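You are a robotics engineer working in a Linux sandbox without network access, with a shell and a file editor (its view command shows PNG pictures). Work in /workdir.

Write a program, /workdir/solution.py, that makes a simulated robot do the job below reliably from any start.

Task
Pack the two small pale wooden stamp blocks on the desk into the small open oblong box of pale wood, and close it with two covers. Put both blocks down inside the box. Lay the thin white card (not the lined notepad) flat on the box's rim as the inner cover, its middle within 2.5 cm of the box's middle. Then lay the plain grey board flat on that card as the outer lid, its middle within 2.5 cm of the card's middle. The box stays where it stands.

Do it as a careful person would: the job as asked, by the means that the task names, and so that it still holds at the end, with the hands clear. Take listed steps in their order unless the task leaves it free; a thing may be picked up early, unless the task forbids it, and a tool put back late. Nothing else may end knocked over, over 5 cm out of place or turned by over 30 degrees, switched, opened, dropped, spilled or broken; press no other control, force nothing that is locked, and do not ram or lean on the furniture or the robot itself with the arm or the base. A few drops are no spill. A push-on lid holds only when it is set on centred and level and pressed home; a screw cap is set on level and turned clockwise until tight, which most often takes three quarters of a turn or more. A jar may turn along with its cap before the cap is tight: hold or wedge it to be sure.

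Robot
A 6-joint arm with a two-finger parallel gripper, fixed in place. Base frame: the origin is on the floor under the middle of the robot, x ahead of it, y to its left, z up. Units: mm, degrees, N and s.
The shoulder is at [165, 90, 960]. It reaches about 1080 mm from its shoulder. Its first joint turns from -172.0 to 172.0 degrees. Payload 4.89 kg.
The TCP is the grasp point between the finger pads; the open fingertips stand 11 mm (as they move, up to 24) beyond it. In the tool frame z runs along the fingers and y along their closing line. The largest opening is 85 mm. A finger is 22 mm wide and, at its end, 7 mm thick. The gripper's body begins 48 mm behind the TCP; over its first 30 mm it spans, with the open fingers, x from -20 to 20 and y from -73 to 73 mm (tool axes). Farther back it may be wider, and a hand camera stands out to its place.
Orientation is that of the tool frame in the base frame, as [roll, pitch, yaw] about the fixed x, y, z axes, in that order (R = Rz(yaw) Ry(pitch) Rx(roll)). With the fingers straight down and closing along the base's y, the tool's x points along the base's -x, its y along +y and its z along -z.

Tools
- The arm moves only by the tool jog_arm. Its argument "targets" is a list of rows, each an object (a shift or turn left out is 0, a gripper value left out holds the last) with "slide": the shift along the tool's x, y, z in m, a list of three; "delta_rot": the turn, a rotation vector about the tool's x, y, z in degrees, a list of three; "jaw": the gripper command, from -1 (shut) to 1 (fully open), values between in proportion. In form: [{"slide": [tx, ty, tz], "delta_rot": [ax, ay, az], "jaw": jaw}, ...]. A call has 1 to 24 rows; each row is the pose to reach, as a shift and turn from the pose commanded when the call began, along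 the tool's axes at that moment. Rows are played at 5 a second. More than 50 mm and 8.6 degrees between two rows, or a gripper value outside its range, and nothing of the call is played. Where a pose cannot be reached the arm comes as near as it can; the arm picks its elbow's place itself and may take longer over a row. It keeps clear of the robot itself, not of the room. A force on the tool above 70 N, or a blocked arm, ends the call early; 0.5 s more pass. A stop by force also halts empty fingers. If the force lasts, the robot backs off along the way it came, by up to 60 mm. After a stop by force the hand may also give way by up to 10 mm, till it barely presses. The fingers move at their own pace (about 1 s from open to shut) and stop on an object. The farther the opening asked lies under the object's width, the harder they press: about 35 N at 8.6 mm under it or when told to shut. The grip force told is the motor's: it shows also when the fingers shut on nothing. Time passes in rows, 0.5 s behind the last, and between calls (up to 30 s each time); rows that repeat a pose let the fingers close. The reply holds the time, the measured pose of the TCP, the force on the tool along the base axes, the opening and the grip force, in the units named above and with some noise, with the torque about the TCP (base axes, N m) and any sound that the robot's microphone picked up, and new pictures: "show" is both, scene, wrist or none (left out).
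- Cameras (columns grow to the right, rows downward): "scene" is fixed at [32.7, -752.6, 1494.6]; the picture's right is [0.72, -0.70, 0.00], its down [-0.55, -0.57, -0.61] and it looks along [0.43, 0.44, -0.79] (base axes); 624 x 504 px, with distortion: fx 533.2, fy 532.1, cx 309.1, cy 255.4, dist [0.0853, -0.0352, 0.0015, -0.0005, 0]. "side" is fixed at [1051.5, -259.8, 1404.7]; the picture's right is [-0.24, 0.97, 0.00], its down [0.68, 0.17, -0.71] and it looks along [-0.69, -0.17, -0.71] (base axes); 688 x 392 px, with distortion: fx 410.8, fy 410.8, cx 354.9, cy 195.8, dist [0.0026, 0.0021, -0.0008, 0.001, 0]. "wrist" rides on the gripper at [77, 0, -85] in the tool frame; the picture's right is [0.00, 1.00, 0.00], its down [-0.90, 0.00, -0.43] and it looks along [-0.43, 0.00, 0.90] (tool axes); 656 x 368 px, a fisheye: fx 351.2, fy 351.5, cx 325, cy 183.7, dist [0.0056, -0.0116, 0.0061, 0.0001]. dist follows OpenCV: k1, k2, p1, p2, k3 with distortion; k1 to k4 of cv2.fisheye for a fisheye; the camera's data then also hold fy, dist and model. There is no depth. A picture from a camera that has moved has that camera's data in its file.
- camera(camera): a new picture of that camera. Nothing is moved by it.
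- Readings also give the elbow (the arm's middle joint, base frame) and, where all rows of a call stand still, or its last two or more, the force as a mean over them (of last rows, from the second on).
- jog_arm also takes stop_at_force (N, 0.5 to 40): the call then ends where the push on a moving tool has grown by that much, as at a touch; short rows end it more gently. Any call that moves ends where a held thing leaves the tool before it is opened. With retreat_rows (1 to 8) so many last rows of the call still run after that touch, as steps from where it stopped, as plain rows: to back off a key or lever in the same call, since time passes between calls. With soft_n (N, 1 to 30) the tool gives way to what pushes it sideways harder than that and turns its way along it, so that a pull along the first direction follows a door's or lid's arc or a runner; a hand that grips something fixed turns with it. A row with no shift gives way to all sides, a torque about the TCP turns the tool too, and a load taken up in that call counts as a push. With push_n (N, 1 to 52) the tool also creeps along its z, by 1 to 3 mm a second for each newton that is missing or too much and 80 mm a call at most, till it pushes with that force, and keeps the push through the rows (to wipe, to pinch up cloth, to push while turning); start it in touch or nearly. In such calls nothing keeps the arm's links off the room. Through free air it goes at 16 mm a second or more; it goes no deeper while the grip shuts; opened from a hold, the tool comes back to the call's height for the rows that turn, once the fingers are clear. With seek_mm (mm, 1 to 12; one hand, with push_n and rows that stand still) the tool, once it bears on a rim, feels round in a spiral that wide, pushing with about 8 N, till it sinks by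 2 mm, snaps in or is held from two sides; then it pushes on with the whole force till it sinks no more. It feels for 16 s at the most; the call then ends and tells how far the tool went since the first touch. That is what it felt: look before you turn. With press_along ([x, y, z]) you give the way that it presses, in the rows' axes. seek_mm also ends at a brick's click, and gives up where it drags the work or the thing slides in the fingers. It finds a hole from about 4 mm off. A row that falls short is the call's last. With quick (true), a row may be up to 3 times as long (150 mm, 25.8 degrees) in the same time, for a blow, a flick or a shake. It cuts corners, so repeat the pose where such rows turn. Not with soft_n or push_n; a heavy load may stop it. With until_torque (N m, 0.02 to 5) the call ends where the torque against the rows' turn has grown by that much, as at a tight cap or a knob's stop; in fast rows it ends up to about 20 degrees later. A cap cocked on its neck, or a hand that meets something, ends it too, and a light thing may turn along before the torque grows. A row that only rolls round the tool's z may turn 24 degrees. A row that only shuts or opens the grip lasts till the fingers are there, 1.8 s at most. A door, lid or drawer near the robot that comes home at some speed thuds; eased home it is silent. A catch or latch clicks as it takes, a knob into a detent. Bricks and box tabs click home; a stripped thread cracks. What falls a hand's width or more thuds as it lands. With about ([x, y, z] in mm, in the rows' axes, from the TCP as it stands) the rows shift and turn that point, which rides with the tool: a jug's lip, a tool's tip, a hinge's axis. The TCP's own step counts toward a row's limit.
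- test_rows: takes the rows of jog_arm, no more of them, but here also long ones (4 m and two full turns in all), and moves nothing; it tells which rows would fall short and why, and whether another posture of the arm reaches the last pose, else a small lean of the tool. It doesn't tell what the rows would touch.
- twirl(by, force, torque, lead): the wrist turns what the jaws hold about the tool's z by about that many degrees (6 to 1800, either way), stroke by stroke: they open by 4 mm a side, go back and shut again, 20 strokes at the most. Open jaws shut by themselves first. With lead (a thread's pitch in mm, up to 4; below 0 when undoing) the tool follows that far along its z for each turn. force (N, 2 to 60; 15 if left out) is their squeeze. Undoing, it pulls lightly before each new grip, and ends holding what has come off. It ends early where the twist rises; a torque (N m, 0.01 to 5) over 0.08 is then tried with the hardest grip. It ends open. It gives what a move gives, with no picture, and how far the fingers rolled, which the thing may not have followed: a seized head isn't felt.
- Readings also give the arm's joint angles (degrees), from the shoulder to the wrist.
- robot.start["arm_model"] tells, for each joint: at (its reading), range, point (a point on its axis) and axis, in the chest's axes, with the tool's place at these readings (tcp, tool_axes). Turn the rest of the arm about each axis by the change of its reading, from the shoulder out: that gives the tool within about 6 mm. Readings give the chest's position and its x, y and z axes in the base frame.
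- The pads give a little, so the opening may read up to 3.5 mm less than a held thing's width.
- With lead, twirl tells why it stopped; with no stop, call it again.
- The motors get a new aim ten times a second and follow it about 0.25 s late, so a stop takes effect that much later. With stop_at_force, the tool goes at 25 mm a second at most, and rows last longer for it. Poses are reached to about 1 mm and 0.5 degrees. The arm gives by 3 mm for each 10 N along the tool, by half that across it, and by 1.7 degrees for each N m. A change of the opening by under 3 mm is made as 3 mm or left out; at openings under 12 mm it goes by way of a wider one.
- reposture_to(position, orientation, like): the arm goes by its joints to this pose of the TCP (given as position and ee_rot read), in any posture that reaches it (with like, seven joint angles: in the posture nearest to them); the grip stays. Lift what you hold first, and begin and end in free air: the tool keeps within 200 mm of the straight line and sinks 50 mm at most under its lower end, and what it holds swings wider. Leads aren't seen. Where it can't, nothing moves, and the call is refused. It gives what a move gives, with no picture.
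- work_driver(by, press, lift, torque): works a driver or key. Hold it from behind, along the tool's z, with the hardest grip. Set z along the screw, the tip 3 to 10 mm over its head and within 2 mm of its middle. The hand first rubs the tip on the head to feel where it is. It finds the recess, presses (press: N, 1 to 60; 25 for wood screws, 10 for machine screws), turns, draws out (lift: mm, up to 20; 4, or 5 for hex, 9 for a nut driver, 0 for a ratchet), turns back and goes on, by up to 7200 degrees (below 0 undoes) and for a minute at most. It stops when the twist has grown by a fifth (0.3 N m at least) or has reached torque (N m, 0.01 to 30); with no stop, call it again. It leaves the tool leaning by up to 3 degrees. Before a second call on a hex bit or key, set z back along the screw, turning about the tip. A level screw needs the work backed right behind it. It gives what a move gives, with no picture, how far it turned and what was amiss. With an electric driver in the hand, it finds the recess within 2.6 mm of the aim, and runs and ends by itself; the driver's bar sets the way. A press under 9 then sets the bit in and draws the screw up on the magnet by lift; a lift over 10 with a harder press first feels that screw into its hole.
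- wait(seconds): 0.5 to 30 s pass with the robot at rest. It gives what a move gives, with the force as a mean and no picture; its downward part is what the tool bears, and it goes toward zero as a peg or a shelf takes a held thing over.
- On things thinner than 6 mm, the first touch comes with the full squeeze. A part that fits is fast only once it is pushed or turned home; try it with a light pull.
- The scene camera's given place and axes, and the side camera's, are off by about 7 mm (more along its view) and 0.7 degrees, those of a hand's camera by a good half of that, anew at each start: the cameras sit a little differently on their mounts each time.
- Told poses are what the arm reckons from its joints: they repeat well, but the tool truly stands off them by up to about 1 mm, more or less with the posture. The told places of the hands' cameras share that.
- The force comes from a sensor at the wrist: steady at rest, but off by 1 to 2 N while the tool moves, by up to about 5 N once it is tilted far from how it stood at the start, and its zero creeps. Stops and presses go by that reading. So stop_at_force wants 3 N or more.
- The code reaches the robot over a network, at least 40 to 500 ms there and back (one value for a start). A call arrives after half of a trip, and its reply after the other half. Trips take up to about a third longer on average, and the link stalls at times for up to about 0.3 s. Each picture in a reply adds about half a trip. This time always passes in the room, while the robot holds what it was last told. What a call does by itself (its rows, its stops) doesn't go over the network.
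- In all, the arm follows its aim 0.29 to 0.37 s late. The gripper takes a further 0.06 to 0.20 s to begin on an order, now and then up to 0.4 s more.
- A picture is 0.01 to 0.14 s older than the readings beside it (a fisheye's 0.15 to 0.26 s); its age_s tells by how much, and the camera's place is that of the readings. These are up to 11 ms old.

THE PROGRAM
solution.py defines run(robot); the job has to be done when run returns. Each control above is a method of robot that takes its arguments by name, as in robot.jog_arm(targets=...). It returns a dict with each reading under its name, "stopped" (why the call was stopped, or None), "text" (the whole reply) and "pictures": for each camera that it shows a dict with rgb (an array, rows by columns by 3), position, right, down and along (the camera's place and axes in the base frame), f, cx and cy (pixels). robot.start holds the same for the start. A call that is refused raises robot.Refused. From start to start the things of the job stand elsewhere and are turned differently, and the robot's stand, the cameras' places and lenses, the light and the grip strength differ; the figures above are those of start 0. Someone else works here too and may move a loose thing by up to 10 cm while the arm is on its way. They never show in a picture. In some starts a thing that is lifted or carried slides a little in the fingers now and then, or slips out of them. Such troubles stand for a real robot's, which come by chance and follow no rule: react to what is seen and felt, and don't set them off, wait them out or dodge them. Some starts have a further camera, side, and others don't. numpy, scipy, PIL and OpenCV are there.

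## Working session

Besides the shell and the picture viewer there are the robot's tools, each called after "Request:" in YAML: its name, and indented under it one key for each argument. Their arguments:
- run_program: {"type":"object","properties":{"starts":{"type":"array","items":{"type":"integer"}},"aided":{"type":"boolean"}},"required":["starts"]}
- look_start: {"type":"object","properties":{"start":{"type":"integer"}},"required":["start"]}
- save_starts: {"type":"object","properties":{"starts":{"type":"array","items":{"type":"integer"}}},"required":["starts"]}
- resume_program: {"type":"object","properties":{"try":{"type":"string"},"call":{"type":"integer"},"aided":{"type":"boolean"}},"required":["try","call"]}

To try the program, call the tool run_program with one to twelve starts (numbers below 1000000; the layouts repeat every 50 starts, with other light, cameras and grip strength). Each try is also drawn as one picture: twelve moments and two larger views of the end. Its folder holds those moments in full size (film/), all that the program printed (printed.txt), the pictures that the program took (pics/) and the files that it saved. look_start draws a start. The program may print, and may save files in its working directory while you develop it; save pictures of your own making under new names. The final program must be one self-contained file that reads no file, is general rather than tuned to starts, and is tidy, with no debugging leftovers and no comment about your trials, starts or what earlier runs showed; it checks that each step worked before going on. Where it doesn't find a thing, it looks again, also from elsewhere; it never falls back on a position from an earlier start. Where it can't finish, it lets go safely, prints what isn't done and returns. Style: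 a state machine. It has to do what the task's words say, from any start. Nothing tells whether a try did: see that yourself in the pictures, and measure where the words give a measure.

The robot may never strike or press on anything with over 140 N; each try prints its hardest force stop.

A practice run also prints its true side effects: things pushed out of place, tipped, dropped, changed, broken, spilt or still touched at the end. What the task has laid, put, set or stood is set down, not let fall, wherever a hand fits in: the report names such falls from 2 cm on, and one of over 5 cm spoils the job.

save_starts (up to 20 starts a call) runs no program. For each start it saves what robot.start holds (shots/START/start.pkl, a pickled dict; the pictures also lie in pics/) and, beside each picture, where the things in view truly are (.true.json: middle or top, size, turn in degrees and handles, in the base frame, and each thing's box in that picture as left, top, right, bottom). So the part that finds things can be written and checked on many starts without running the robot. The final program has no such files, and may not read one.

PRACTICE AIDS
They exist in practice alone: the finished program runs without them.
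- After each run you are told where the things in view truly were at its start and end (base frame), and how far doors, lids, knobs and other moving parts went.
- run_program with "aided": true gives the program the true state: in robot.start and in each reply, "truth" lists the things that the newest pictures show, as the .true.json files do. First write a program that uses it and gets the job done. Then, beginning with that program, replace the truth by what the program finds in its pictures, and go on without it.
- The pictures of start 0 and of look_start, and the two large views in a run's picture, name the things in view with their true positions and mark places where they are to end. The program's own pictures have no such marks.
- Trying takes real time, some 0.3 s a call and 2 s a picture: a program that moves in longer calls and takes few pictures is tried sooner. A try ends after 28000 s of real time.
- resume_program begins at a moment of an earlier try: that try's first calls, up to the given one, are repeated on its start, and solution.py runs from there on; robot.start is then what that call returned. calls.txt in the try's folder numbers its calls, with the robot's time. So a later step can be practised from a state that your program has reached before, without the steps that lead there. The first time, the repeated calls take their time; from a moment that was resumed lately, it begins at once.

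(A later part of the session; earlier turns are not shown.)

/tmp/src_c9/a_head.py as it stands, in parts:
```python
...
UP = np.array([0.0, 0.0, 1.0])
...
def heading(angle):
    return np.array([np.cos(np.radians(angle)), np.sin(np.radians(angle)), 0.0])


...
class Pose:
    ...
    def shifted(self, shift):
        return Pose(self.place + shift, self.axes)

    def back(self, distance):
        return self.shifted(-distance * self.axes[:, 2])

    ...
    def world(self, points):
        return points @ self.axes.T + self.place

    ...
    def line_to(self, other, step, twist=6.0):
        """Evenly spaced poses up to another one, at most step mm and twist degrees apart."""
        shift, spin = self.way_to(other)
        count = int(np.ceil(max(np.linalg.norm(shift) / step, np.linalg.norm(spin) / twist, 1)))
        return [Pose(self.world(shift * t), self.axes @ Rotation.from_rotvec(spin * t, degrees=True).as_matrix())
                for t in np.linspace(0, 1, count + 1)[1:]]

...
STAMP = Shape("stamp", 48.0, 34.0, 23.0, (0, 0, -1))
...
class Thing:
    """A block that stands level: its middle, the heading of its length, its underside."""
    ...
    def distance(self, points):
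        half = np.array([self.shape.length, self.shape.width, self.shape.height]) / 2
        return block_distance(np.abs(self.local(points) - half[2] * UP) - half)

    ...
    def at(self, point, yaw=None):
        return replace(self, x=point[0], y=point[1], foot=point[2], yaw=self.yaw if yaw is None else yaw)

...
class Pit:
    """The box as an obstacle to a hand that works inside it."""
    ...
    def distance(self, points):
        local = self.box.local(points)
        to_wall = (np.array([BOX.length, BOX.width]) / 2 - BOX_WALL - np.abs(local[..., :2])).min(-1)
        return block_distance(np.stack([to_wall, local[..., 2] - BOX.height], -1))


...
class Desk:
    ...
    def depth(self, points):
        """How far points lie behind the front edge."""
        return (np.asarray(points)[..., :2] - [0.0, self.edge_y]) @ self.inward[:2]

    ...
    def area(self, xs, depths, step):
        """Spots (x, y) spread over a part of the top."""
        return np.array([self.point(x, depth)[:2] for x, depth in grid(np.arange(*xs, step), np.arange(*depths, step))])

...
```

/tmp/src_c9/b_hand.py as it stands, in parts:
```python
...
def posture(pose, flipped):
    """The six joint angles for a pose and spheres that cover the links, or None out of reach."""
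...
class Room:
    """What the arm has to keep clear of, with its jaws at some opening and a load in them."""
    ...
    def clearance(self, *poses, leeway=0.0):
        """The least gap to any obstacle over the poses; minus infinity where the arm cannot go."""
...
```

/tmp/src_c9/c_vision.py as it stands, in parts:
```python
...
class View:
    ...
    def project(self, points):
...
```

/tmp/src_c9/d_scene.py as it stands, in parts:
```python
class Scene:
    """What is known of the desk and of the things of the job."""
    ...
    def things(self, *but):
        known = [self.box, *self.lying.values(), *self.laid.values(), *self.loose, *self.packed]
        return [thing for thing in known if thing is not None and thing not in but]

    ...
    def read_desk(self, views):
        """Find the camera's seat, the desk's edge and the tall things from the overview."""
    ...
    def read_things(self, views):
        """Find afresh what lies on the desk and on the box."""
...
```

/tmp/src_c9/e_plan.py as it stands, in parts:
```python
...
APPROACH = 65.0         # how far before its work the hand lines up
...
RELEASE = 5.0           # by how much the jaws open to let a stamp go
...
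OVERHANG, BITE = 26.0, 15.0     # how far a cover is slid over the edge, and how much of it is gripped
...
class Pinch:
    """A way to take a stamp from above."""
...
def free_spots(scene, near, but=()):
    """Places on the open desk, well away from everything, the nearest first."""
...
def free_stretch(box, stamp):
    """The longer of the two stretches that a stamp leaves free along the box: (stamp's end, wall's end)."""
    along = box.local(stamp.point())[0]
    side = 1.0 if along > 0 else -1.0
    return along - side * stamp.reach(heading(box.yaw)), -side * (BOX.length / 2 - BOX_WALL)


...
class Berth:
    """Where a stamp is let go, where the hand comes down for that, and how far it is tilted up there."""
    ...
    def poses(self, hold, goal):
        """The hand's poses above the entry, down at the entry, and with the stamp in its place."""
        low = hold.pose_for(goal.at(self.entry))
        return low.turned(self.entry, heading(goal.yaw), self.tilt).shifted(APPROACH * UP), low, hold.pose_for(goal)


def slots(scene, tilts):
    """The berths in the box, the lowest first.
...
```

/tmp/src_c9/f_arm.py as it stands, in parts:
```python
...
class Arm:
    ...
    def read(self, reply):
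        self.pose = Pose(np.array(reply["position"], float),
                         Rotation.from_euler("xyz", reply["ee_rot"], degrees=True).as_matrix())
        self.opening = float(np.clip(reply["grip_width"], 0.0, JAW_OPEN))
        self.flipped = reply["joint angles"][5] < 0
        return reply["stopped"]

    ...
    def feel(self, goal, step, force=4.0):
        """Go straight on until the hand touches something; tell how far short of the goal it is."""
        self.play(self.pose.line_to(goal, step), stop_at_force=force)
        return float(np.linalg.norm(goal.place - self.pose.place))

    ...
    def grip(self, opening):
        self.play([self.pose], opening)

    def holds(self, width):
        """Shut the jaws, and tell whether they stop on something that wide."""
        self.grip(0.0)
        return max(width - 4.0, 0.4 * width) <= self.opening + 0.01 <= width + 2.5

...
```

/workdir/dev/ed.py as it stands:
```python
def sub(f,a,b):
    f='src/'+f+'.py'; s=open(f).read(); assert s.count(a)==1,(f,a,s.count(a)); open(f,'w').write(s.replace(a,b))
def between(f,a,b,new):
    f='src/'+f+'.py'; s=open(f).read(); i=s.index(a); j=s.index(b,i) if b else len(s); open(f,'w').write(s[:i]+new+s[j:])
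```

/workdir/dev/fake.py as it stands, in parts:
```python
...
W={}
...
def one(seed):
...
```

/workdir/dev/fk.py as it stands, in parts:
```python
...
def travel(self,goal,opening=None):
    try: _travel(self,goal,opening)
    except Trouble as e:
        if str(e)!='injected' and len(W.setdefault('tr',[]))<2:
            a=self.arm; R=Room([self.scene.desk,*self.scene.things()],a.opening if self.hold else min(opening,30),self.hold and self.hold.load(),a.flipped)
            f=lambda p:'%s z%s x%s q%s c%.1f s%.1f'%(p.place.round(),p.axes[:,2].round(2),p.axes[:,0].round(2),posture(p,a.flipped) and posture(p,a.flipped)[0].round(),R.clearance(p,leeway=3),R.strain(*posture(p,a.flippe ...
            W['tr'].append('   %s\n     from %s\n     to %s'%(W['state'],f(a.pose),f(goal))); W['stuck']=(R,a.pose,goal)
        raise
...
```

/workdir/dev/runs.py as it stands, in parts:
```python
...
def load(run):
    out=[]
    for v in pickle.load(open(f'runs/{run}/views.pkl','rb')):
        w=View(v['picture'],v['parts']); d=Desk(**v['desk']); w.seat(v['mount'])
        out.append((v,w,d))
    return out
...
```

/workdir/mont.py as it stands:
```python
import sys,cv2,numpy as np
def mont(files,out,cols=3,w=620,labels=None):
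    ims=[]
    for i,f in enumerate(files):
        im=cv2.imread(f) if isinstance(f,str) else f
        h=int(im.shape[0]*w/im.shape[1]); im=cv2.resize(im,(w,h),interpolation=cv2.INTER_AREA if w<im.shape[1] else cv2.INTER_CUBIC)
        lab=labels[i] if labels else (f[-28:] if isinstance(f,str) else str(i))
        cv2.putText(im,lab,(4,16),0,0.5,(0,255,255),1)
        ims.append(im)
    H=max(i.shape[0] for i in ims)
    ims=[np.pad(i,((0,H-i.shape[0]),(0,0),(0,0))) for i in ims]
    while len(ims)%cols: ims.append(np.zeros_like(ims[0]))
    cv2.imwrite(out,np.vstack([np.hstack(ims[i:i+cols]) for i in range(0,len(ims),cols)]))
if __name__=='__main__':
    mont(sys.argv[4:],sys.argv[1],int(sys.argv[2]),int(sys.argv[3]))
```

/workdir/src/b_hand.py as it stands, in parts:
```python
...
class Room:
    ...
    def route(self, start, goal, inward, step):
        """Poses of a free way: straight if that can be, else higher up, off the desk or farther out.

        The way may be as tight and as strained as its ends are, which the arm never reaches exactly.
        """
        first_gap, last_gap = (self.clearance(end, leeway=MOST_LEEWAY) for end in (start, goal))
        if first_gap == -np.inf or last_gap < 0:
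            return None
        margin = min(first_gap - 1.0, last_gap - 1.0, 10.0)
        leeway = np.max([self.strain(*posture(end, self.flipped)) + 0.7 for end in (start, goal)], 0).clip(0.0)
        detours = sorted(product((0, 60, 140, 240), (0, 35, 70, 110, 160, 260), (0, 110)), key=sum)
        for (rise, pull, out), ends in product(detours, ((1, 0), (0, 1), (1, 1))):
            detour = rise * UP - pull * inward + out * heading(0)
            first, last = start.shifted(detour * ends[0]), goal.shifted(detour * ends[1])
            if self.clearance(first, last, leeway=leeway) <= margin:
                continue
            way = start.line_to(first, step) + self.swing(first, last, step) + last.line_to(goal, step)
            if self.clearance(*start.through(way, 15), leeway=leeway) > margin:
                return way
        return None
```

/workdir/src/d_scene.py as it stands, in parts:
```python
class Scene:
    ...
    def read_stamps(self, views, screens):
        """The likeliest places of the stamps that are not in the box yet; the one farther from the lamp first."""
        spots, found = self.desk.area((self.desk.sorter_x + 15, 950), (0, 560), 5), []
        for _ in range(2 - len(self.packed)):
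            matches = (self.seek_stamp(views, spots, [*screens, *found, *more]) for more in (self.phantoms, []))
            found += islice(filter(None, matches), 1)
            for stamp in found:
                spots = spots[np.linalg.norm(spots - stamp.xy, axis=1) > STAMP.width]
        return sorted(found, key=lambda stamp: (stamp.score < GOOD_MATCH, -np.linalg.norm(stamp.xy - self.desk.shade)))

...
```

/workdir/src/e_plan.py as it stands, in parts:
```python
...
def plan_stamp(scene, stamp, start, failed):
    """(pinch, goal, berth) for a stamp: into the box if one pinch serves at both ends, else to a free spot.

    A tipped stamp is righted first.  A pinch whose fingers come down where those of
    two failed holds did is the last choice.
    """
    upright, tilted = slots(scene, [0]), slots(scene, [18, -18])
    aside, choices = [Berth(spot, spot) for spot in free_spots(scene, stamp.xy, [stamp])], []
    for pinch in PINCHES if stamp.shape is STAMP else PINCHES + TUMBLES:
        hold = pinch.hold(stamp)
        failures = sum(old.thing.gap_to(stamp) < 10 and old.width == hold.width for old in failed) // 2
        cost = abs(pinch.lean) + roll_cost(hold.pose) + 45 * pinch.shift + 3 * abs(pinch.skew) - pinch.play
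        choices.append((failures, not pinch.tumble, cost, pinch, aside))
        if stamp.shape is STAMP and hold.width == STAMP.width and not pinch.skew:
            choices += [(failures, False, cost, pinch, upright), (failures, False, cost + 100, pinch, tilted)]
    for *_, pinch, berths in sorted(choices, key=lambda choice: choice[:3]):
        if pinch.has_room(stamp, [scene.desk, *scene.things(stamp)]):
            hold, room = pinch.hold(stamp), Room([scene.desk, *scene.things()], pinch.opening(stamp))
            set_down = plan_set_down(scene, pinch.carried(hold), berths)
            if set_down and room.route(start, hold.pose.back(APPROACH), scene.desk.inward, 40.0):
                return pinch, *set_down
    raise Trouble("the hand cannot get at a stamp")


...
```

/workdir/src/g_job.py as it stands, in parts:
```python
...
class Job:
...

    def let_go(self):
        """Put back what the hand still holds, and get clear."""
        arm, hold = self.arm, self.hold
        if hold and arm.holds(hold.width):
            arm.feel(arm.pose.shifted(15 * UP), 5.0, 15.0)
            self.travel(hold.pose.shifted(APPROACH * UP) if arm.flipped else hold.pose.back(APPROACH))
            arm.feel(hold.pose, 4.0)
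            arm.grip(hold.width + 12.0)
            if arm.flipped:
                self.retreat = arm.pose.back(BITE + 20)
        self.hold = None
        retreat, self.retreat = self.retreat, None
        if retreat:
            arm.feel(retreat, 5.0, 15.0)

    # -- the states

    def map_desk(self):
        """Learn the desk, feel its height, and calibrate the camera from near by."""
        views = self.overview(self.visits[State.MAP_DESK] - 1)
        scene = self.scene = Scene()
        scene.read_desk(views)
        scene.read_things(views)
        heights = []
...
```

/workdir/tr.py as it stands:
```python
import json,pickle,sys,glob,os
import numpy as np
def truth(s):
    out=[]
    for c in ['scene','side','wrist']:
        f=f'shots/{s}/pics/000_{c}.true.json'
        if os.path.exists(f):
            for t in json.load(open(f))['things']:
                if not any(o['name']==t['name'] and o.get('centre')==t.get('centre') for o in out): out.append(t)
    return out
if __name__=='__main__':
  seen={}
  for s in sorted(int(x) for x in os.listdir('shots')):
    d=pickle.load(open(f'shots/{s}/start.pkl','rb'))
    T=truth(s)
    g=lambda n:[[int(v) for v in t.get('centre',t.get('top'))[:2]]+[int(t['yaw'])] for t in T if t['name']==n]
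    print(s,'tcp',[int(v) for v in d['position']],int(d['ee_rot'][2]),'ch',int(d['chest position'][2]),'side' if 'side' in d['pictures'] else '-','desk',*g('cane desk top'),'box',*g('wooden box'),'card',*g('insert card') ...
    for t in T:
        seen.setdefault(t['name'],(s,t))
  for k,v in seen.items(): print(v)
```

```bash
cd /workdir; cat dev/k1.py; cat dev/runs.py; cat dev/ed.py; cat build.sh; cat dev/sum.sh; cat dev/hook.py
```

```text
# first overview of many runs: are both stamps found?
exec(open('dev/runs.py').read())
from multiprocessing import Pool
def one(run):
    V=load(run)[:4]; s=Scene(); W=[x[1] for x in V]; t0=time.time(); st=int(run.split('start')[1])%50
    try: s.read_desk(W); s.read_things(W)
    except Trouble as e: return run,False,str(e)
    T=truth(st); real=[u for u in T if u['name']=='wooden stamp']
    d=[min(np.hypot(u['centre'][0]-m.x,u['centre'][1]-m.y) for u in real) for m in s.loose]
    return run,len(d)==2 and max(d)<10,' '.join('%s(%.0f,d%.0f) s%.2f off%.0f'%('' if m.shape is STAMP else 'TIP',m.x,s.desk.depth(m.xy),m.score,e) for m,e in zip(s.loose,d))+' %.0fs'%(time.time()-t0),min(m.score for m in s.loose)
if __name__=='__main__':
    runs=sorted(os.path.basename(p) for p in glob.glob('runs/0[12]*_start*') if os.path.basename(p)[:3] in sys.argv[1].split(','))
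    with Pool(2) as P:
        for r in P.imap(one,runs):
            if not r[1] or r[3]<.8 or int(r[0].split('start')[1])%50 in(18,22): print(*r[:3],flush=True)
    print(len(runs))
# helpers for offline tests on saved views
exec(open('dev/common.py').read())
def load(run):
    out=[]
    for v in pickle.load(open(f'runs/{run}/views.pkl','rb')):
        w=View(v['picture'],v['parts']); d=Desk(**v['desk']); w.seat(v['mount'])
        out.append((v,w,d))
    return out
def true_things(v):
    return [u for L in v['truth'].values() for u in L]
SH={'card':CARD,'board':BOARD,'box':BOX,'stamp':STAMP}
def known(v): return [Thing(SH[n],x,y,yaw,foot) for n,x,y,yaw,foot in v['things']]
def sub(f,a,b):
    f='src/'+f+'.py'; s=open(f).read(); assert s.count(a)==1,(f,a,s.count(a)); open(f,'w').write(s.replace(a,b))
def between(f,a,b,new):
    f='src/'+f+'.py'; s=open(f).read(); i=s.index(a); j=s.index(b,i) if b else len(s); open(f,'w').write(s[:i]+new+s[j:])
#!/bin/bash
# build.sh [dev [stamp|cover]]
cd /workdir; cat src/[a-z]_*.py > solution.py; [ "$1" = dev ] && cat dev/hook.py >> solution.py
[ -n "$2" ] && { echo "FAULT='$2'"; cat dev/fault.py; } >> solution.py
python3 -m py_compile solution.py && wc -l solution.py; rm -rf __pycache__
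#!/bin/bash
# sum.sh run : the notable log lines
grep -v '^   #\|truth\|      |\|== recover\|== check_box\|recognise box\|confirm.*True\|  desk' /workdir/runs/$1/log.txt | cut -c1-${W:-170} | sed -n "${2:-1,200}p"


# ======== dev hook ========
import pickle as _pk, time as _tm, traceback as _tb
_N={'card':'insert card','board':'cover board','box':'wooden box','stamp':'wooden stamp'}
_LOG=open('log.txt','w'); _T={}; _ALL={}; _H={}; _VIEWS=[]; _CALLS=[0]; _NOW=[0.0]
def _log(*a):
    print(*a,file=_LOG,flush=True)
def _err(t):
    if t is None: return 'None'
    s=str(t.shape.rubber and t.shape is not STAMP and (t.shape.height,) or '')+'%s@(%.0f,%.0f,%.0f,y%.0f) s%.2f'%(t.shape.name,t.x,t.y,t.foot,t.yaw,t.score)
    c=_T.get(_N[t.shape.name])
    if not c: return s
    c=min(c,key=lambda u:np.hypot(u['centre'][0]-t.x,u['centre'][1]-t.y))
    return s+' e(%.1f %.1f %.1f)'%(t.x-c['centre'][0],t.y-c['centre'][1],wrap(t.yaw-c['yaw']-(90 if t.shape is BOARD else 0),180))
class _Spy:
    def __init__(s,r): s._r=r; s.start=r.start; s.Refused=r.Refused; s._note(r.start)
    def _note(s,d):
        new={}
        for t in d.get('truth') or []:
            if t['name'] in _N.values(): new.setdefault(t['name'],[]).append(t)
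        for k,v in new.items():
            f=lambda L:[(u['centre'],u['yaw'],u['tilt']) for u in L]
            ch=[x for x in f(v) if x not in f(_T.get(k,[]))]
            job=_JOB[0]; hold=job and job.hold
            if hold and _N[hold.thing.shape.name]==k and 'position' in d:
                P=Pose(np.array(d['position']),Rotation.from_euler('xyz',d['ee_rot'],degrees=True).as_matrix())
                u=min(f(v),key=lambda x:np.linalg.norm(P.place-x[0])); loc=P.local(np.array(u[0]))
                if _H.get('h') is not hold: _H.update(h=hold,loc=hold.pose.local(hold.thing.point(height=hold.thing.shape.height/2)),n=0)
                if np.linalg.norm(loc-_H['loc'])>(2.5 if _H['n'] else 5): _log('** SLID',k,_STATE[0],'#',_CALLS[0],(loc-_H['loc']).round(1),u)
                _H.update(loc=loc,n=1); ch=[x for x in ch if x!=u]
            for x in ch:
                old=min(f(_ALL.get(k,[])) or [x],key=lambda o:np.linalg.norm(np.subtract(o[0],x[0]))); dist=np.linalg.norm(np.subtract(old[0],x[0]))
                mine=(_STATE[0]=='slide_cover' and 'position' in d and np.linalg.norm(np.subtract(d['position'],x[0]))<95) or _STATE[0]=='make_room' or (k=='wooden stamp' and dist>115)
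                _log('** MOVED' if dist>6 and not mine else '      truth',k,x,*(['from',old,_STATE[0],'#',_CALLS[0]] if dist>6 and not mine else []))
            _ALL[k]=v if len(v)>=len(_ALL.get(k,[])) else v+[max(_ALL[k],key=lambda o:np.linalg.norm(np.subtract(o['centre'],v[0]['centre'])))]
        _T.update(new)
    def __getattr__(s,name):
        fn=getattr(s._r,name)
        def call(**kw):
            _CALLS[0]+=1
            d=fn(**kw); _NOW[0]=d.get('t',_NOW[0])
            if 'position' in d:
                _log('   #%d %s n%d %s t%.0f p%s F%s w%.1f q%s %s'%(_CALLS[0],name[:3],len(kw.get('targets',[])),{k:v for k,v in kw.items() if k in('stop_at_force','push_n')} or '',d['t'],d['position'],d['ft_force'],d['grip_width'],[int(x) for x in np.delete(d['joint angles'],2)],(d['stopped'] or '')[:60]))
                for line in d['text'].split('\n'):
                    if line.split(':')[0] not in ('t','position','ee_rot','ft_force','ft_torque','grip_width','gripper_force','joint angles','elbow','chest position','chest axes','stopped','truth','mean force',"joints allow a turn about the tool's z of") and not line.startswith('stopped in'): _log('      |',line[:200])
            else: _log('   #%d %s'%(_CALLS[0],name))
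            s._note(d)
            return d
        return call
def _wrap(cls,name,after):
    old=getattr(cls,name)
    def new(self,*a,**k):
        r=old(self,*a,**k); after(self,r,*a); return r
    setattr(cls,name,new)
_wrap(Scene,'recognise',lambda s,r,v,t:_log('  recognise',t.shape.name,_err(r)))
_wrap(Scene,'read_packed',lambda s,r,v:_log('  packed',*[_err(t) for t in r]))
_wrap(Scene,'read_things',lambda s,r,v:_log('  things',*[_err(t) for t in s.things()]))
_wrap(Scene,'recalibrate',lambda s,r,v:_log('  recal',np.round(s.mount,1),'z',s.desk.z,*[_err(t) for t in s.things()]))
_wrap(Scene,'read_desk',lambda s,r,v:_log('  desk',s.desk,np.round(s.mount,1)))
def _saveview(arm,view,*a):
    import copy
    _VIEWS.append(dict(call=_CALLS[0],state=_STATE[0],place=arm.pose.place,axes=arm.pose.axes,opening=arm.opening,picture=view.picture,parts=view.hand_parts,truth=copy.deepcopy(_T),
        desk=dict(vars(_JOB[0].scene.desk)),mount=_JOB[0].scene.mount,things=[(t.shape.name,t.x,t.y,t.yaw,t.foot) for t in _JOB[0].scene.things()]))
_wrap(Arm,'view',_saveview)
_STATE=['']; _JOB=[None]; _SEQ=[]
def _state(name):
    old=getattr(Job,name)
    def new(self):
        _STATE[0]=name; _SEQ.append(''.join(w[0] for w in name.split('_')).upper() if name!='check_cover' else 'CC'); _SEQ[-1]=_SEQ[-1]; _log('==',name,'call',_CALLS[0],'t',_NOW[0])
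        try: return old(self)
        except Exception as e:
            _log('!!',repr(e))
            if not isinstance(e,Trouble): _log(_tb.format_exc()); print('NOT A TROUBLE',repr(e))
            raise
    setattr(Job,name,new)
for _s in State:
    if hasattr(Job,_s.name.lower()): _state(_s.name.lower())
def _spyfn(name,show):
    old=globals()[name]
    def new(*a,**k):
        r=old(*a,**k); _log('  ',name,show(r)); return r
    globals()[name]=new
_spyfn('plan_stamp',lambda r:r and r[0])
_wrap(Scene,'confirm',lambda s,r,v,t:_log('  confirm',t.shape.name,r))
_spyfn('plan_slide',lambda r:(r[0].pose.place.round(),r[1].round(),r[0].width,r[0].pose.axes[:,2].round(2),round(bearing(r[0].pose.axes[:,0]))))
_spyfn('plan_lay',lambda r:(r[0].place.round(1),r[0].axes[:,2].round(2),r[1]))
def run(robot):
    t0=_tm.time(); job=_JOB[0]=Job(_Spy(robot))
    try: job.run()
    except Exception: _log(_tb.format_exc()); print(_tb.format_exc()[-600:])
    _log('SEQ',*_SEQ); print(' '.join(_SEQ),'| t %.0f calls %d pics %d real %.0f'%(_NOW[0],_CALLS[0],len(_VIEWS),_tm.time()-t0))
    _pk.dump(_VIEWS,open('views.pkl','wb'))
```

```bash
cd /workdir; export OMP_NUM_THREADS=1; cat > /tmp/t1.py <<'E'
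import sys
sys.argv=['x','542','0.04']
exec(open('/workdir/dev/fk.py').read().split("if __name__=='__main__':\n  for")[0])
import builtins
_old=Room.route
one(542)
R,a,g=W['stuck']; S=W['job'].scene
def parts(R,p):
    f=posture(p,False)
    if f is None: return None
    j,l=f
    m=np.vstack([p.world(R.spheres[:,:3]),l[:,:3]]); r=np.concatenate([R.spheres[:,3],l[:,3]])
    d=S.desk.distance(m)-r
    return j.round(),d.min().round(1),d.argmin()-len(R.spheres),m[d.argmin()].round()
for sh in ([0,0,0],[0,0,15],[0,0,30],[0,0,60],[0,15,0],[0,35,0],[0,70,0],[0,110,0],[-20,0,0],[-40,0,0],[-70,0,0],[-70,35,60],[-40,35,30],[0,35,60],[0,70,60],[0,70,140]):
    print(sh,parts(R,a.shifted(np.array(sh,float))))
print(S.desk)
E
timeout 500 python3 /tmp/t1.py
```

```text
[0, 0, 0] (array([-61.,  75.,  19., 104., 108.,  61.]), np.float64(6.4), np.int64(-11), array([ 625., -702.,  895.]))
[0, 0, 15] (array([-61.,  74.,  18., 102., 108.,  61.]), np.float64(8.4), np.int64(-11), array([ 625., -702.,  910.]))
[0, 0, 30] (array([-61.,  74.,  16., 100., 108.,  61.]), np.float64(12.2), np.int64(-11), array([ 625., -702.,  925.]))
[0, 0, 60] (array([-61.,  75.,  10.,  95., 108.,  61.]), np.float64(24.3), np.int64(-11), array([ 625., -702.,  955.]))
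[0, 15, 0] (array([-61.,  71.,  28., 108., 108.,  62.]), np.float64(-6.3), np.int64(-11), array([ 625., -687.,  895.]))
[0, 35, 0] (array([-60.,  67.,  36., 112., 108.,  62.]), np.float64(-22.2), np.int64(-11), array([ 625., -667.,  895.]))
[0, 70, 0] (array([-59.,  61.,  47., 117., 108.,  64.]), np.float64(-44.6), np.int64(-11), array([ 625., -632.,  895.]))
[0, 110, 0] (array([-58.,  56.,  57., 121., 108.,  65.]), np.float64(-53.2), np.int64(-11), array([ 625., -592.,  895.]))
[-20, 0, 0] (array([-63.,  71.,  28., 108., 107.,  60.]), np.float64(17.5), np.int64(-11), array([ 605., -702.,  895.]))
[-40, 0, 0] (array([-64.,  68.,  34., 112., 107.,  59.]), np.float64(30.5), np.int64(-11), array([ 585., -702.,  895.]))
[-70, 0, 0] (array([-65.,  64.,  41., 116., 107.,  57.]), np.float64(52.6), np.int64(-11), array([ 555., -702.,  895.]))
[-70, 35, 60] (array([-64.,  56.,  49., 115., 107.,  58.]), np.float64(48.3), np.int64(-11), array([ 555., -667.,  955.]))
[-40, 35, 30] (array([-63.,  60.,  44., 114., 107.,  60.]), np.float64(13.4), np.int64(-11), array([ 585., -667.,  925.]))
[0, 35, 60] (array([-60.,  64.,  32., 105., 108.,  62.]), np.float64(0.3), np.int64(-11), array([ 625., -667.,  955.]))
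[0, 70, 60] (array([-59.,  58.,  43., 110., 108.,  64.]), np.float64(-16.7), np.int64(-11), array([ 625., -632.,  955.]))
[0, 70, 140] (array([-59.,  56.,  35., 100., 108.,  64.]), np.float64(12.9), np.int64(-11), array([ 625., -632., 1035.]))
Desk(z=np.float64(735.3799542720644), edge_y=-361.1023146478137, yaw=-0.1776898687704355, sorter_x=-8.41290703954848, shade=array([ 684.66587341, -597.61793359]), foot=array([ 763.10713023, -617.13612041]))
```

```bash
cd /workdir; export OMP_NUM_THREADS=1; python3 - <<'E'
exec(open('dev/ed.py').read())
sub('b_hand','''        detours = sorted(product((0, 60, 140, 240), (0, 35, 70, 110, 160, 260), (0, 110)), key=sum)
        for (rise, pull, out), ends in product(detours, ((1, 0), (0, 1), (1, 1))):
            detour = rise * UP - pull * inward + out * heading(0)''','''        detours = product((0, 60, 140, 240), (0, 35, 70, 110, 160, 260), (0, 110, -70))
        detours = sorted(detours, key=lambda parts: (parts[2] < 0, np.abs(parts).sum()))
        for (rise, pull, along), ends in product(detours, ((1, 0), (0, 1), (1, 1))):
            detour = rise * UP - pull * inward + along * heading(0)''')
sub('b_hand','else higher up, off the desk or farther out.','else higher up, off the desk or along it.')
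between('g_job','    def let_go(self):','    # -- the states','''    def back_off(self):
        retreat, self.retreat = self.retreat, None
        if retreat:
            self.arm.feel(retreat, 5.0, 15.0)

    def let_go(self):
        """Put back what the hand still holds, and get clear."""
        arm, hold = self.arm, self.hold
        if hold and arm.holds(hold.width):
            self.back_off()
            self.travel(hold.pose.shifted(APPROACH * UP) if arm.flipped else hold.pose.back(APPROACH))
            arm.feel(hold.pose, 4.0)
            arm.grip(hold.width + 12.0)
            if arm.flipped:
                self.retreat = arm.pose.back(BITE + 20)
        self.hold = None
        self.back_off()

''')
E
cat dev/common.py | head -20; timeout 500 python3 dev/fk.py 542,629 0.04 2>&1 | cut -c1-260 | tail -30
cat > /tmp/t2.py <<'E'
import sys
sys.argv=['x','549','0.04']
exec(open('/workdir/dev/fk.py').read().split("if __name__=='__main__':\n  for")[0])
one(549)
print(*W['ps'],sep='\n')
S=W['job'].scene; st=S.loose[0]
print(S.packed,S.box,free_stretch(S.box,S.packed[0]))
for q in (0,2):
  for lean in (0,8,-8,14,-14,20,-20):
    p=Pinch(q,lean); hold=p.hold(st)
    out=[]
    for b in slots(S,[0])[:6]:
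        room=Room([S.desk,Pit(S.box),*S.packed],hold.width+RELEASE)
        best=[]
        for yaw in (90,-90):
            g=hold.thing.at(b.spot,S.box.yaw+yaw); a,l,pose=b.poses(hold,g)
            best.append(min(room.clearance(pose),room.clearance(*l.line_to(a,10))))
        out.append(round(max(best),1))
    print(q,lean,*out)
E
timeout 500 python3 /tmp/t2.py
```

```text
import sys,time,pickle,glob,os; sys.path.insert(0,'.')
from tr import truth
from mont import mont
exec(''.join(open(f).read() for f in sorted(glob.glob('src/[a-z]_*.py'))))
def parts(p,R,w,pad=6):
    out=[]
    for side in (-1,1):
        for sp in finger_spheres(w,side):
            pts=(sp[:,None,:3]+(sp[:,None,3:]+pad)*np.vstack([np.eye(3),-np.eye(3)])).reshape(-1,3)
            out.append(pts@R.T+p)
    return out
NAMES={'card':'insert card','board':'cover board','box':'wooden box','stamp':'wooden stamp'}
def err(t,T):
    if t is None: return 'None'
    c=min((u for u in T if u['name']==NAMES[t.shape.name]),key=lambda u:np.hypot(u['centre'][0]-t.x,u['centre'][1]-t.y))
    return '%s %.2f(%.1f %.1f %.1f)'%(t.shape.name,t.score,t.x-c['centre'][0],t.y-c['centre'][1],wrap(t.yaw-c['yaw']-(90 if t.shape is BOARD else 0),180))
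def survey_views(s):
    L=pickle.load(open(f'runs/006_start{s}/log.pkl','rb'))
    return [View(l[3]['pictures']['wrist'],parts(l[1],l[2],85)) for l in L]
542 True stop@check_box stop@lay_cover LAY_COVER: injected
   MD CB TS PS CB MR CB R S CB TS PS CB SC SC TC LC R S CC SC SC SC TC LC CC
   shade [ 685. -598.] edge -361 sorter -8 box(560,-571,y5) card(558,-565,y5) board(560,-563,y95) stamp(540,-573,y90) stamp(598,-567,y95)
   23.0(428,-439,y52) q0 l-25 sk0->(566,-570,743) 23.0(548,-816,y-124) q2 l20 sk0->(540,-572,743)

629 True stop@map_desk stop@put_stamp stop@take_cover TAKE_COVER: injected
   MD R S CB TS PS CB MR CB TS PS R S CB TS PS CB SC SC TC R S CB SC TC LC
   shade [ 686. -696.] edge -461 sorter -8 box(789,-558,y5) card(791,-549,y6) board(794,-544,y95) stamp(810,-555,y95) stamp(754,-561,y90)
   23.0(299,-649,y102) q0 l-8 sk0->(782,-558,739) 23.0(586,-622,y103) q0 l14 sk0->(809,-556,739) 23.0(586,-622,y103) q0 l14 sk0->(809,-556,739)

23.0(275,-650,y100) q0 l0 sk0->(782,-558,740)
23.0(593,-672,y96) q1 l30 sk0->(500,-613,735)
23.0(499,-613,y95) q0 l-8 sk0->(805,-556,740)
23.0(499,-612,y95) q0 l-8 sk0->(807,-556,740)
23.0(499,-612,y95) q1 l0 sk0->(500,-613,735)
23.0(500,-613,y95) q1 l0 sk0->(500,-613,735)
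23.0(500,-613,y95) q1 l0 sk0->(500,-613,735)
23.0(500,-613,y95) q1 l0 sk0->(500,-613,735)
23.0(500,-613,y95) q1 l0 sk0->(500,-613,735)
23.0(500,-613,y95) q1 l0 sk0->(500,-613,735)
23.0(500,-613,y95) q1 l0 sk0->(500,-613,735)
[Thing(shape=Shape(name='stamp', length=48.0, width=34.0, height=23.0, rubber=(0, 0, -1)), x=np.float64(748.1384898083395), y=np.float64(-562.498122467971), yaw=np.float64(90.10595435209305), foot=np.float64(740.3819278631347), score=1.0)] Thing(shape=Shape(name='box', length=130.0, width=70.0, height=50.0, rubber=None), x=786.8239101413218, y=-558.3123616716949, yaw=5.105954352093044, foot=np.float64(735.3819278631347), score=1.0) (np.float64(-19.877385536126436), 60.5)
0 0 -inf -inf -inf -inf -inf -inf
0 8 4.3 6.7 6.7 4.7 4.7 4.7
0 -8 4.3 6.7 6.7 4.7 4.7 4.7
0 14 3.7 6.6 6.7 4.6 4.7 4.7
0 -14 3.7 6.6 6.7 4.6 4.7 4.7
0 20 2.5 5.4 6.7 3.7 4.8 4.8
0 -20 2.5 5.4 6.7 3.7 4.8 4.8
2 0 -inf -inf -inf -inf -inf -inf
2 8 4.3 6.7 6.7 4.7 4.7 4.7
2 -8 4.3 6.7 6.7 4.7 4.7 4.7
2 14 3.7 6.6 6.7 4.6 4.7 4.7
2 -14 3.7 6.6 6.7 4.6 4.7 4.7
2 20 2.5 5.4 6.7 3.7 4.8 4.8
2 -20 2.5 5.4 6.7 3.7 4.8 4.8
```

```bash
cd /workdir; export OMP_NUM_THREADS=1; python3 - <<'E'
exec(open('dev/ed.py').read())
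sub('e_plan','''    aside, choices = [Berth(spot, spot) for spot in free_spots(scene, stamp.xy, [stamp])], []
''','''    aside = [Berth(spot, spot) for spot in free_spots(scene, stamp.xy, [stamp]) if stamp.distance(spot) > 0]
    choices = []
''')
E
python3 - <<'E'
import os; os.chdir('/workdir')
exec(open('dev/common.py').read())
t=Thing(STAMP,0,0,0,735.)
print(t.distance(np.array([0,0,735.])),t.distance(np.array([10,0,735.])),t.distance(np.array([30,0,735.])), t.distance(np.array([10,0,734.])))
E
```

```text
0.0 0.0 6.0 1.0
```

```bash
cd /workdir; export OMP_NUM_THREADS=1; python3 - <<'E'
exec(open('dev/ed.py').read())
sub('e_plan','if stamp.distance(spot) > 0]','if stamp.distance(spot) > 5]')
E
timeout 300 python3 dev/fk.py 549 0.04 2>&1 | cut -c1-260 | tail -30
cat > /tmp/t3.py <<'E'
exec(open('dev/runs.py').read())
run='019_start61'
V=load(run)[:4]; s=Scene(); W=[x[1] for x in V]
s.read_desk(W); t0=time.time(); s.read_things(W); print(time.time()-t0)
print(s.desk)
for t in s.things(): print(t.shape.name,round(t.x),round(t.y),round(t.yaw),round(t.score,2),round(float(s.desk.depth(t.xy))))
for u in truth(11): print(u['name'],u['centre'],u.get('size'))
E
python3 /tmp/t3.py; dev/sum.sh 019_start61 1,14
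```

```text
549 True stop@take_stamp x2 stop@slide_cover SLIDE_COVER: injected
   MD CB TS PS CB MR CB TS PS TS R S CB TS R S CB TS PS TS PS CB SC R S CB
   shade [ 688. -697.] edge -462 sorter -8 box(787,-558,y5) card(786,-550,y6) board(781,-548,y97) stamp(805,-557,y95) stamp(749,-565,y95)
   23.0(275,-650,y100) q0 l0 sk0->(782,-558,740) 23.0(593,-672,y96) q1 l30 sk0->(500,-613,735) 23.0(499,-613,y95) q0 l-8 sk0->(805,-556,740) 23.0(499,-612,y95) q0 l-8 sk0->(807,-556,740)

21.01885485649109
Desk(z=735.0, edge_y=np.float64(-456.61737897881346), yaw=np.float64(-0.3306825399620334), sorter_x=-6.0, shade=array([ 685.18410551, -696.04978772]), foot=array([ 758.68410551, -718.04978772]))
box 727 -573 5 0.96 112
board 189 -574 -90 0.96 116
card 540 -549 0 0.95 89
stamp 420 -546 -21 0.98 86
stamp 41 -972 6 0.74 515
wooden stamp [421.0, -549.0, 746.0] [48.0, 34.0, 23.0]
wooden box [728.0, -573.0, 760.0] [130.0, 70.0, 50.0]
wooden stamp [212.0, -728.0, 746.0] [48.0, 34.0, 23.0]
insert card [541.0, -550.0, 735.0] [148.0, 105.0, 1.0]
== map_desk call 0 t 0.0
  things box@(727,-573,735,y5) s0.96 e(-1.3 -0.3 -0.3) board@(189,-574,735,y-90) s0.96 e(-2.0 4.2 -0.4) card@(540,-549,735,y-0) s0.95 e(-1.2 1.0 -0.4) stamp@(420,-546,735
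  recal [ 3.  -4.9  3.6 -0.2  0.4  0. ] z 734.7832192447006 box@(727,-572,735,y5) s0.96 e(-1.1 0.9 0.0) board@(189,-576,735,y-90) s0.96 e(-1.9 2.3 -0.3) card@(540,-549,73
  packed
== take_stamp call 23 t 73.0
  recognise stamp stamp@(420,-547,735,y-22) s1.00 e(-0.8 1.7 -0.1)
   plan_stamp Pinch(quarter=2, lean=14, shift=0.0, skew=0, play=16, tumble=False)
** MOVED wooden stamp ([433.0, -496.0, 746.0], 160.0, 0) from ([421.0, -549.0, 746.0], 158.0, 0) take_stamp # 30
!! Trouble('the fingers met something beside the stamp')
== survey call 31 t 91.2
  things box@(727,-572,735,y5) s0.95 e(-1.3 1.1 0.1) board@(189,-575,735,y-90) s0.96 e(-1.8 3.0 -0.2) card@(540,-549,735,y-0) s0.95 e(-1.0 1.1 -0.2) stamp@(209,-723,735,y
  packed
== take_stamp call 44 t 139.2
  recognise stamp stamp@(211,-727,735,y-82) s0.97 e(-0.5 1.3 0.2)Traceback (most recent call last):
  File "/tmp/t3.py", line 7, in <module>
    for u in truth(11): print(u['name'],u['centre'],u.get('size'))
                                        ~^^^^^^^^^^
KeyError: 'centre'
```

```bash
cd /workdir; export OMP_NUM_THREADS=1; W=400 dev/sum.sh 019_start61 1,3; cat > /tmp/t4.py <<'E'
exec(open('dev/runs.py').read())
# where do stamps lie over all known layouts, relative to the desk?
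for k in range(40):
    T=truth(k)
    names={u['name'] for u in T}
    st=[u for u in T if u['name']=='wooden stamp']
    desk=[u for u in T if 'desk' in u['name'] and 'centre' in u]
    if k==0: print(names, desk)
E
python3 /tmp/t4.py; grep -n "def scene_of" -A14 dev/pl.py; cat dev/show.py
```

```text
== map_desk call 0 t 0.0
  things box@(727,-573,735,y5) s0.96 e(-1.3 -0.3 -0.3) board@(189,-574,735,y-90) s0.96 e(-2.0 4.2 -0.4) card@(540,-549,735,y-0) s0.95 e(-1.2 1.0 -0.4) stamp@(420,-546,735,y-21) s0.98 e(-1.0 3.0 1.1) stamp@(210,-721,735,y-78) s0.73 e(-2.5 7.2 4.4)
  recal [ 3.  -4.9  3.6 -0.2  0.4  0. ] z 734.7832192447006 box@(727,-572,735,y5) s0.96 e(-1.1 0.9 0.0) board@(189,-576,735,y-90) s0.96 e(-1.9 2.3 -0.3) card@(540,-549,735,y-0) s0.95 e(-1.0 1.0 -0.2) stamp@(420,-547,735,y-22) s0.98 e(-1.3 1.7 0.3) stamp@(211,-726,735,y-83) s0.73 e(-1.3 1.7 -1.3)
{'insert card', 'wooden box', 'cane desk top', 'wooden stamp', 'cover board'} []
2:def scene_of(s):
3-    T=truth(s); dk=[t for t in T if t['name']=='cane desk top'][0]['top']; S=Scene()
4-    S.desk=Desk(edge_y=dk[1]+334,sorter_x=dk[0]-108,shade=np.array([dk[0]+586,dk[1]+101.+DS]),foot=np.array([dk[0]+661,dk[1]+78.]))
5-    g=lambda sh:[Thing(sh,t['centre'][0],t['centre'][1],t['yaw']+(90 if sh is BOARD else 0),735.) for t in T if t['name']==NAMES[sh.name]]
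6-    S.box=g(BOX)[0]; S.lying={CARD:g(CARD)[0],BOARD:g(BOARD)[0]}; S.loose=g(STAMP); return S
7-DS=float(os.environ.get("DS",0))
8-def sim(S,out):
9-    S.loose.sort(key=lambda t:-np.linalg.norm(t.xy-S.desk.shade))
10-    for t in S.things():
11-        n=len(viewpoints(S,t,LOOK_DISTANCE[t.shape.name],False))
12-        if n<3: out.append(f'FEWVIEWS {t.shape.name} {n}')
13-    for k in range(9):
14-        if not S.loose: break
15-        if S.packed and abs(np.subtract(*free_stretch(S.box,S.packed[0])))<SLOT:
16-            st=S.packed[0]; side=np.sign(S.box.local(st.point())[0]); S.packed=[st.at(S.box.point(5*side,0,5),st.yaw+4)]
# show.py run call... -> v/a.png
import pickle,cv2,numpy as np,sys
sys.path.insert(0,'.'); from mont import mont
ims=[];lab=[]
for a in sys.argv[1:]:
    if 'start' in a: run=a; V=pickle.load(open(f'runs/{run}/views.pkl','rb')); continue
    for v in V:
        if v['call']==int(a): ims.append(np.ascontiguousarray(np.asarray(v['picture']['rgb'])[...,::-1])); lab.append(run[4:]+' #'+a+' '+v['state'])
mont(ims,'v/a.png',2,520,lab)
```

```bash
cd /workdir; export OMP_NUM_THREADS=1; cat > /tmp/t4.py <<'E'
exec(open('dev/runs.py').read())
import cv2
V=load('019_start61')[:4]; s=Scene(); W=[x[1] for x in V]
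s.read_desk(W)
ims=[]
for w in W:
    im=np.ascontiguousarray(w.rgb.astype(np.uint8)[...,::-1])
    for p,c in (((41,-972,750),(0,0,255)),((212,-728,750),(0,255,0))):
        q=w.project(np.array(p,float)); cv2.circle(im,tuple(int(x) for x in q),18,c,1)
    ims.append(im)
mont(ims,'v/a.png',2,656,['0','1','2','3'])
rows=[]
for k in range(40):
    T=truth(k); dk=[t for t in T if t['name']=='cane desk top'][0]['top']
    for u in T:
        if u['name']=='wooden stamp': rows.append((round(dk[1]+334-u['centre'][1]),round(u['centre'][0]-dk[0]),k))
print(sorted(rows)[::-1][:30])
E
python3 /tmp/t4.py
```

```text
[(450, 457, 22), (435, 458, 18), (267, 112, 11), (249, 434, 37), (248, 516, 36), (248, 260, 17), (246, 248, 21), (245, 257, 18), (245, 170, 19), (244, 433, 14), (244, 231, 26), (241, 331, 2), (233, 132, 6), (232, 525, 37), (230, 213, 31), (225, 261, 1), (224, 476, 20), (224, 271, 0), (221, 521, 31), (220, 226, 9), (219, 461, 32), (217, 504, 38), (217, 169, 34), (215, 155, 16), (214, 378, 7), (213, 318, 14), (210, 374, 39), (209, 242, 35), (209, 223, 5), (208, 253, 36)]
```

View /workdir/v/a.png

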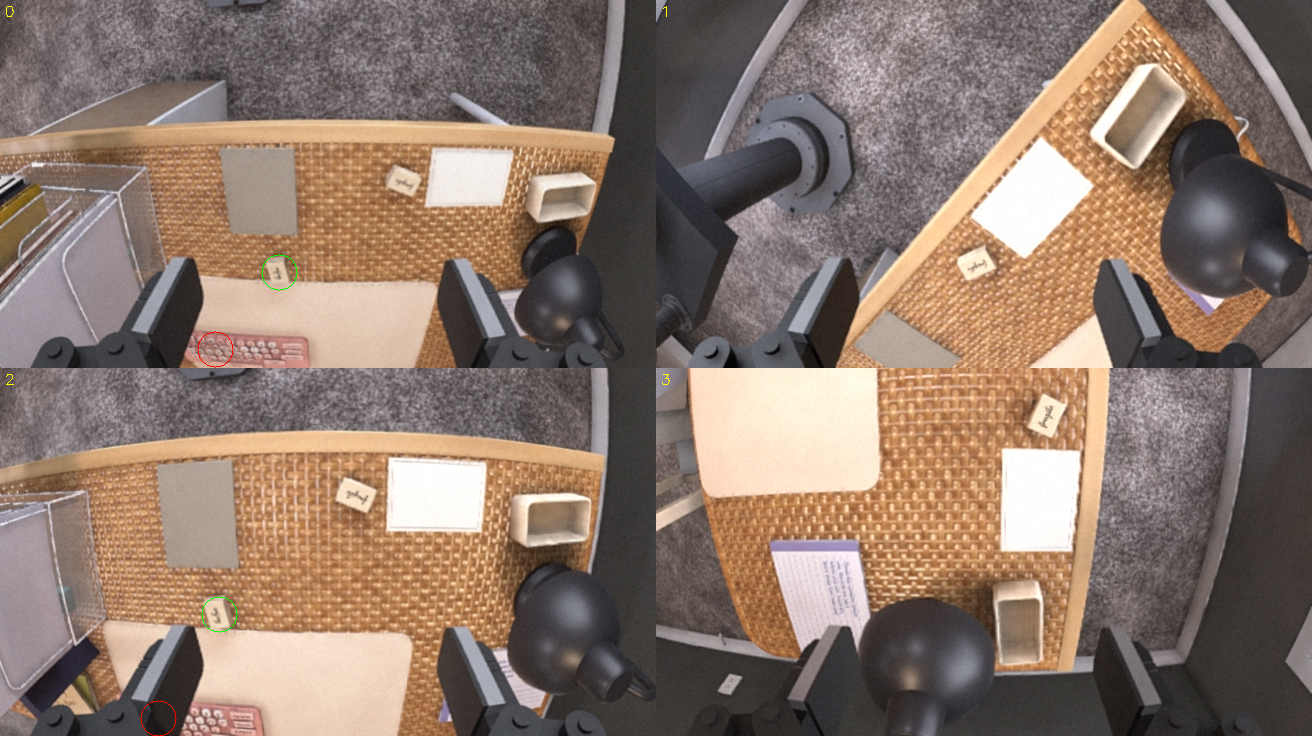

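```bash
cd /workdir; export OMP_NUM_THREADS=1; python3 - <<'E'
exec(open('dev/ed.py').read())
sub('d_scene','''        spots, found = self.desk.area((self.desk.sorter_x + 15, 950), (0, 560), 5), []
''','''        desk, found = self.desk, []
        spots = np.vstack([desk.area((desk.sorter_x + 15, 950), (0, 380), 5),      # before the keyboard
                           desk.area((desk.shade[0] - 270, 950), (380, 560), 5)])   # and beside it
''')
sub('d_scene','-np.linalg.norm(stamp.xy - self.desk.shade)))','-np.linalg.norm(stamp.xy - desk.shade)))')
E
./build.sh dev; (timeout 3000 python3 dev/k1.py 018,019,020,022,023 > /tmp/k1.txt 2>&1 &) ; sleep 570; cat /tmp/k1.txt
```

```text
1897 solution.py
018_start72 True (412,d67) s0.95 off2 (555,d448) s0.98 off3 17s
019_start61 True (420,d86) s0.98 off4 (209,d263) s0.73 off8 19s
020_start68 True (357,d243) s0.99 off0 (558,d435) s1.00 off2 16s
50
```

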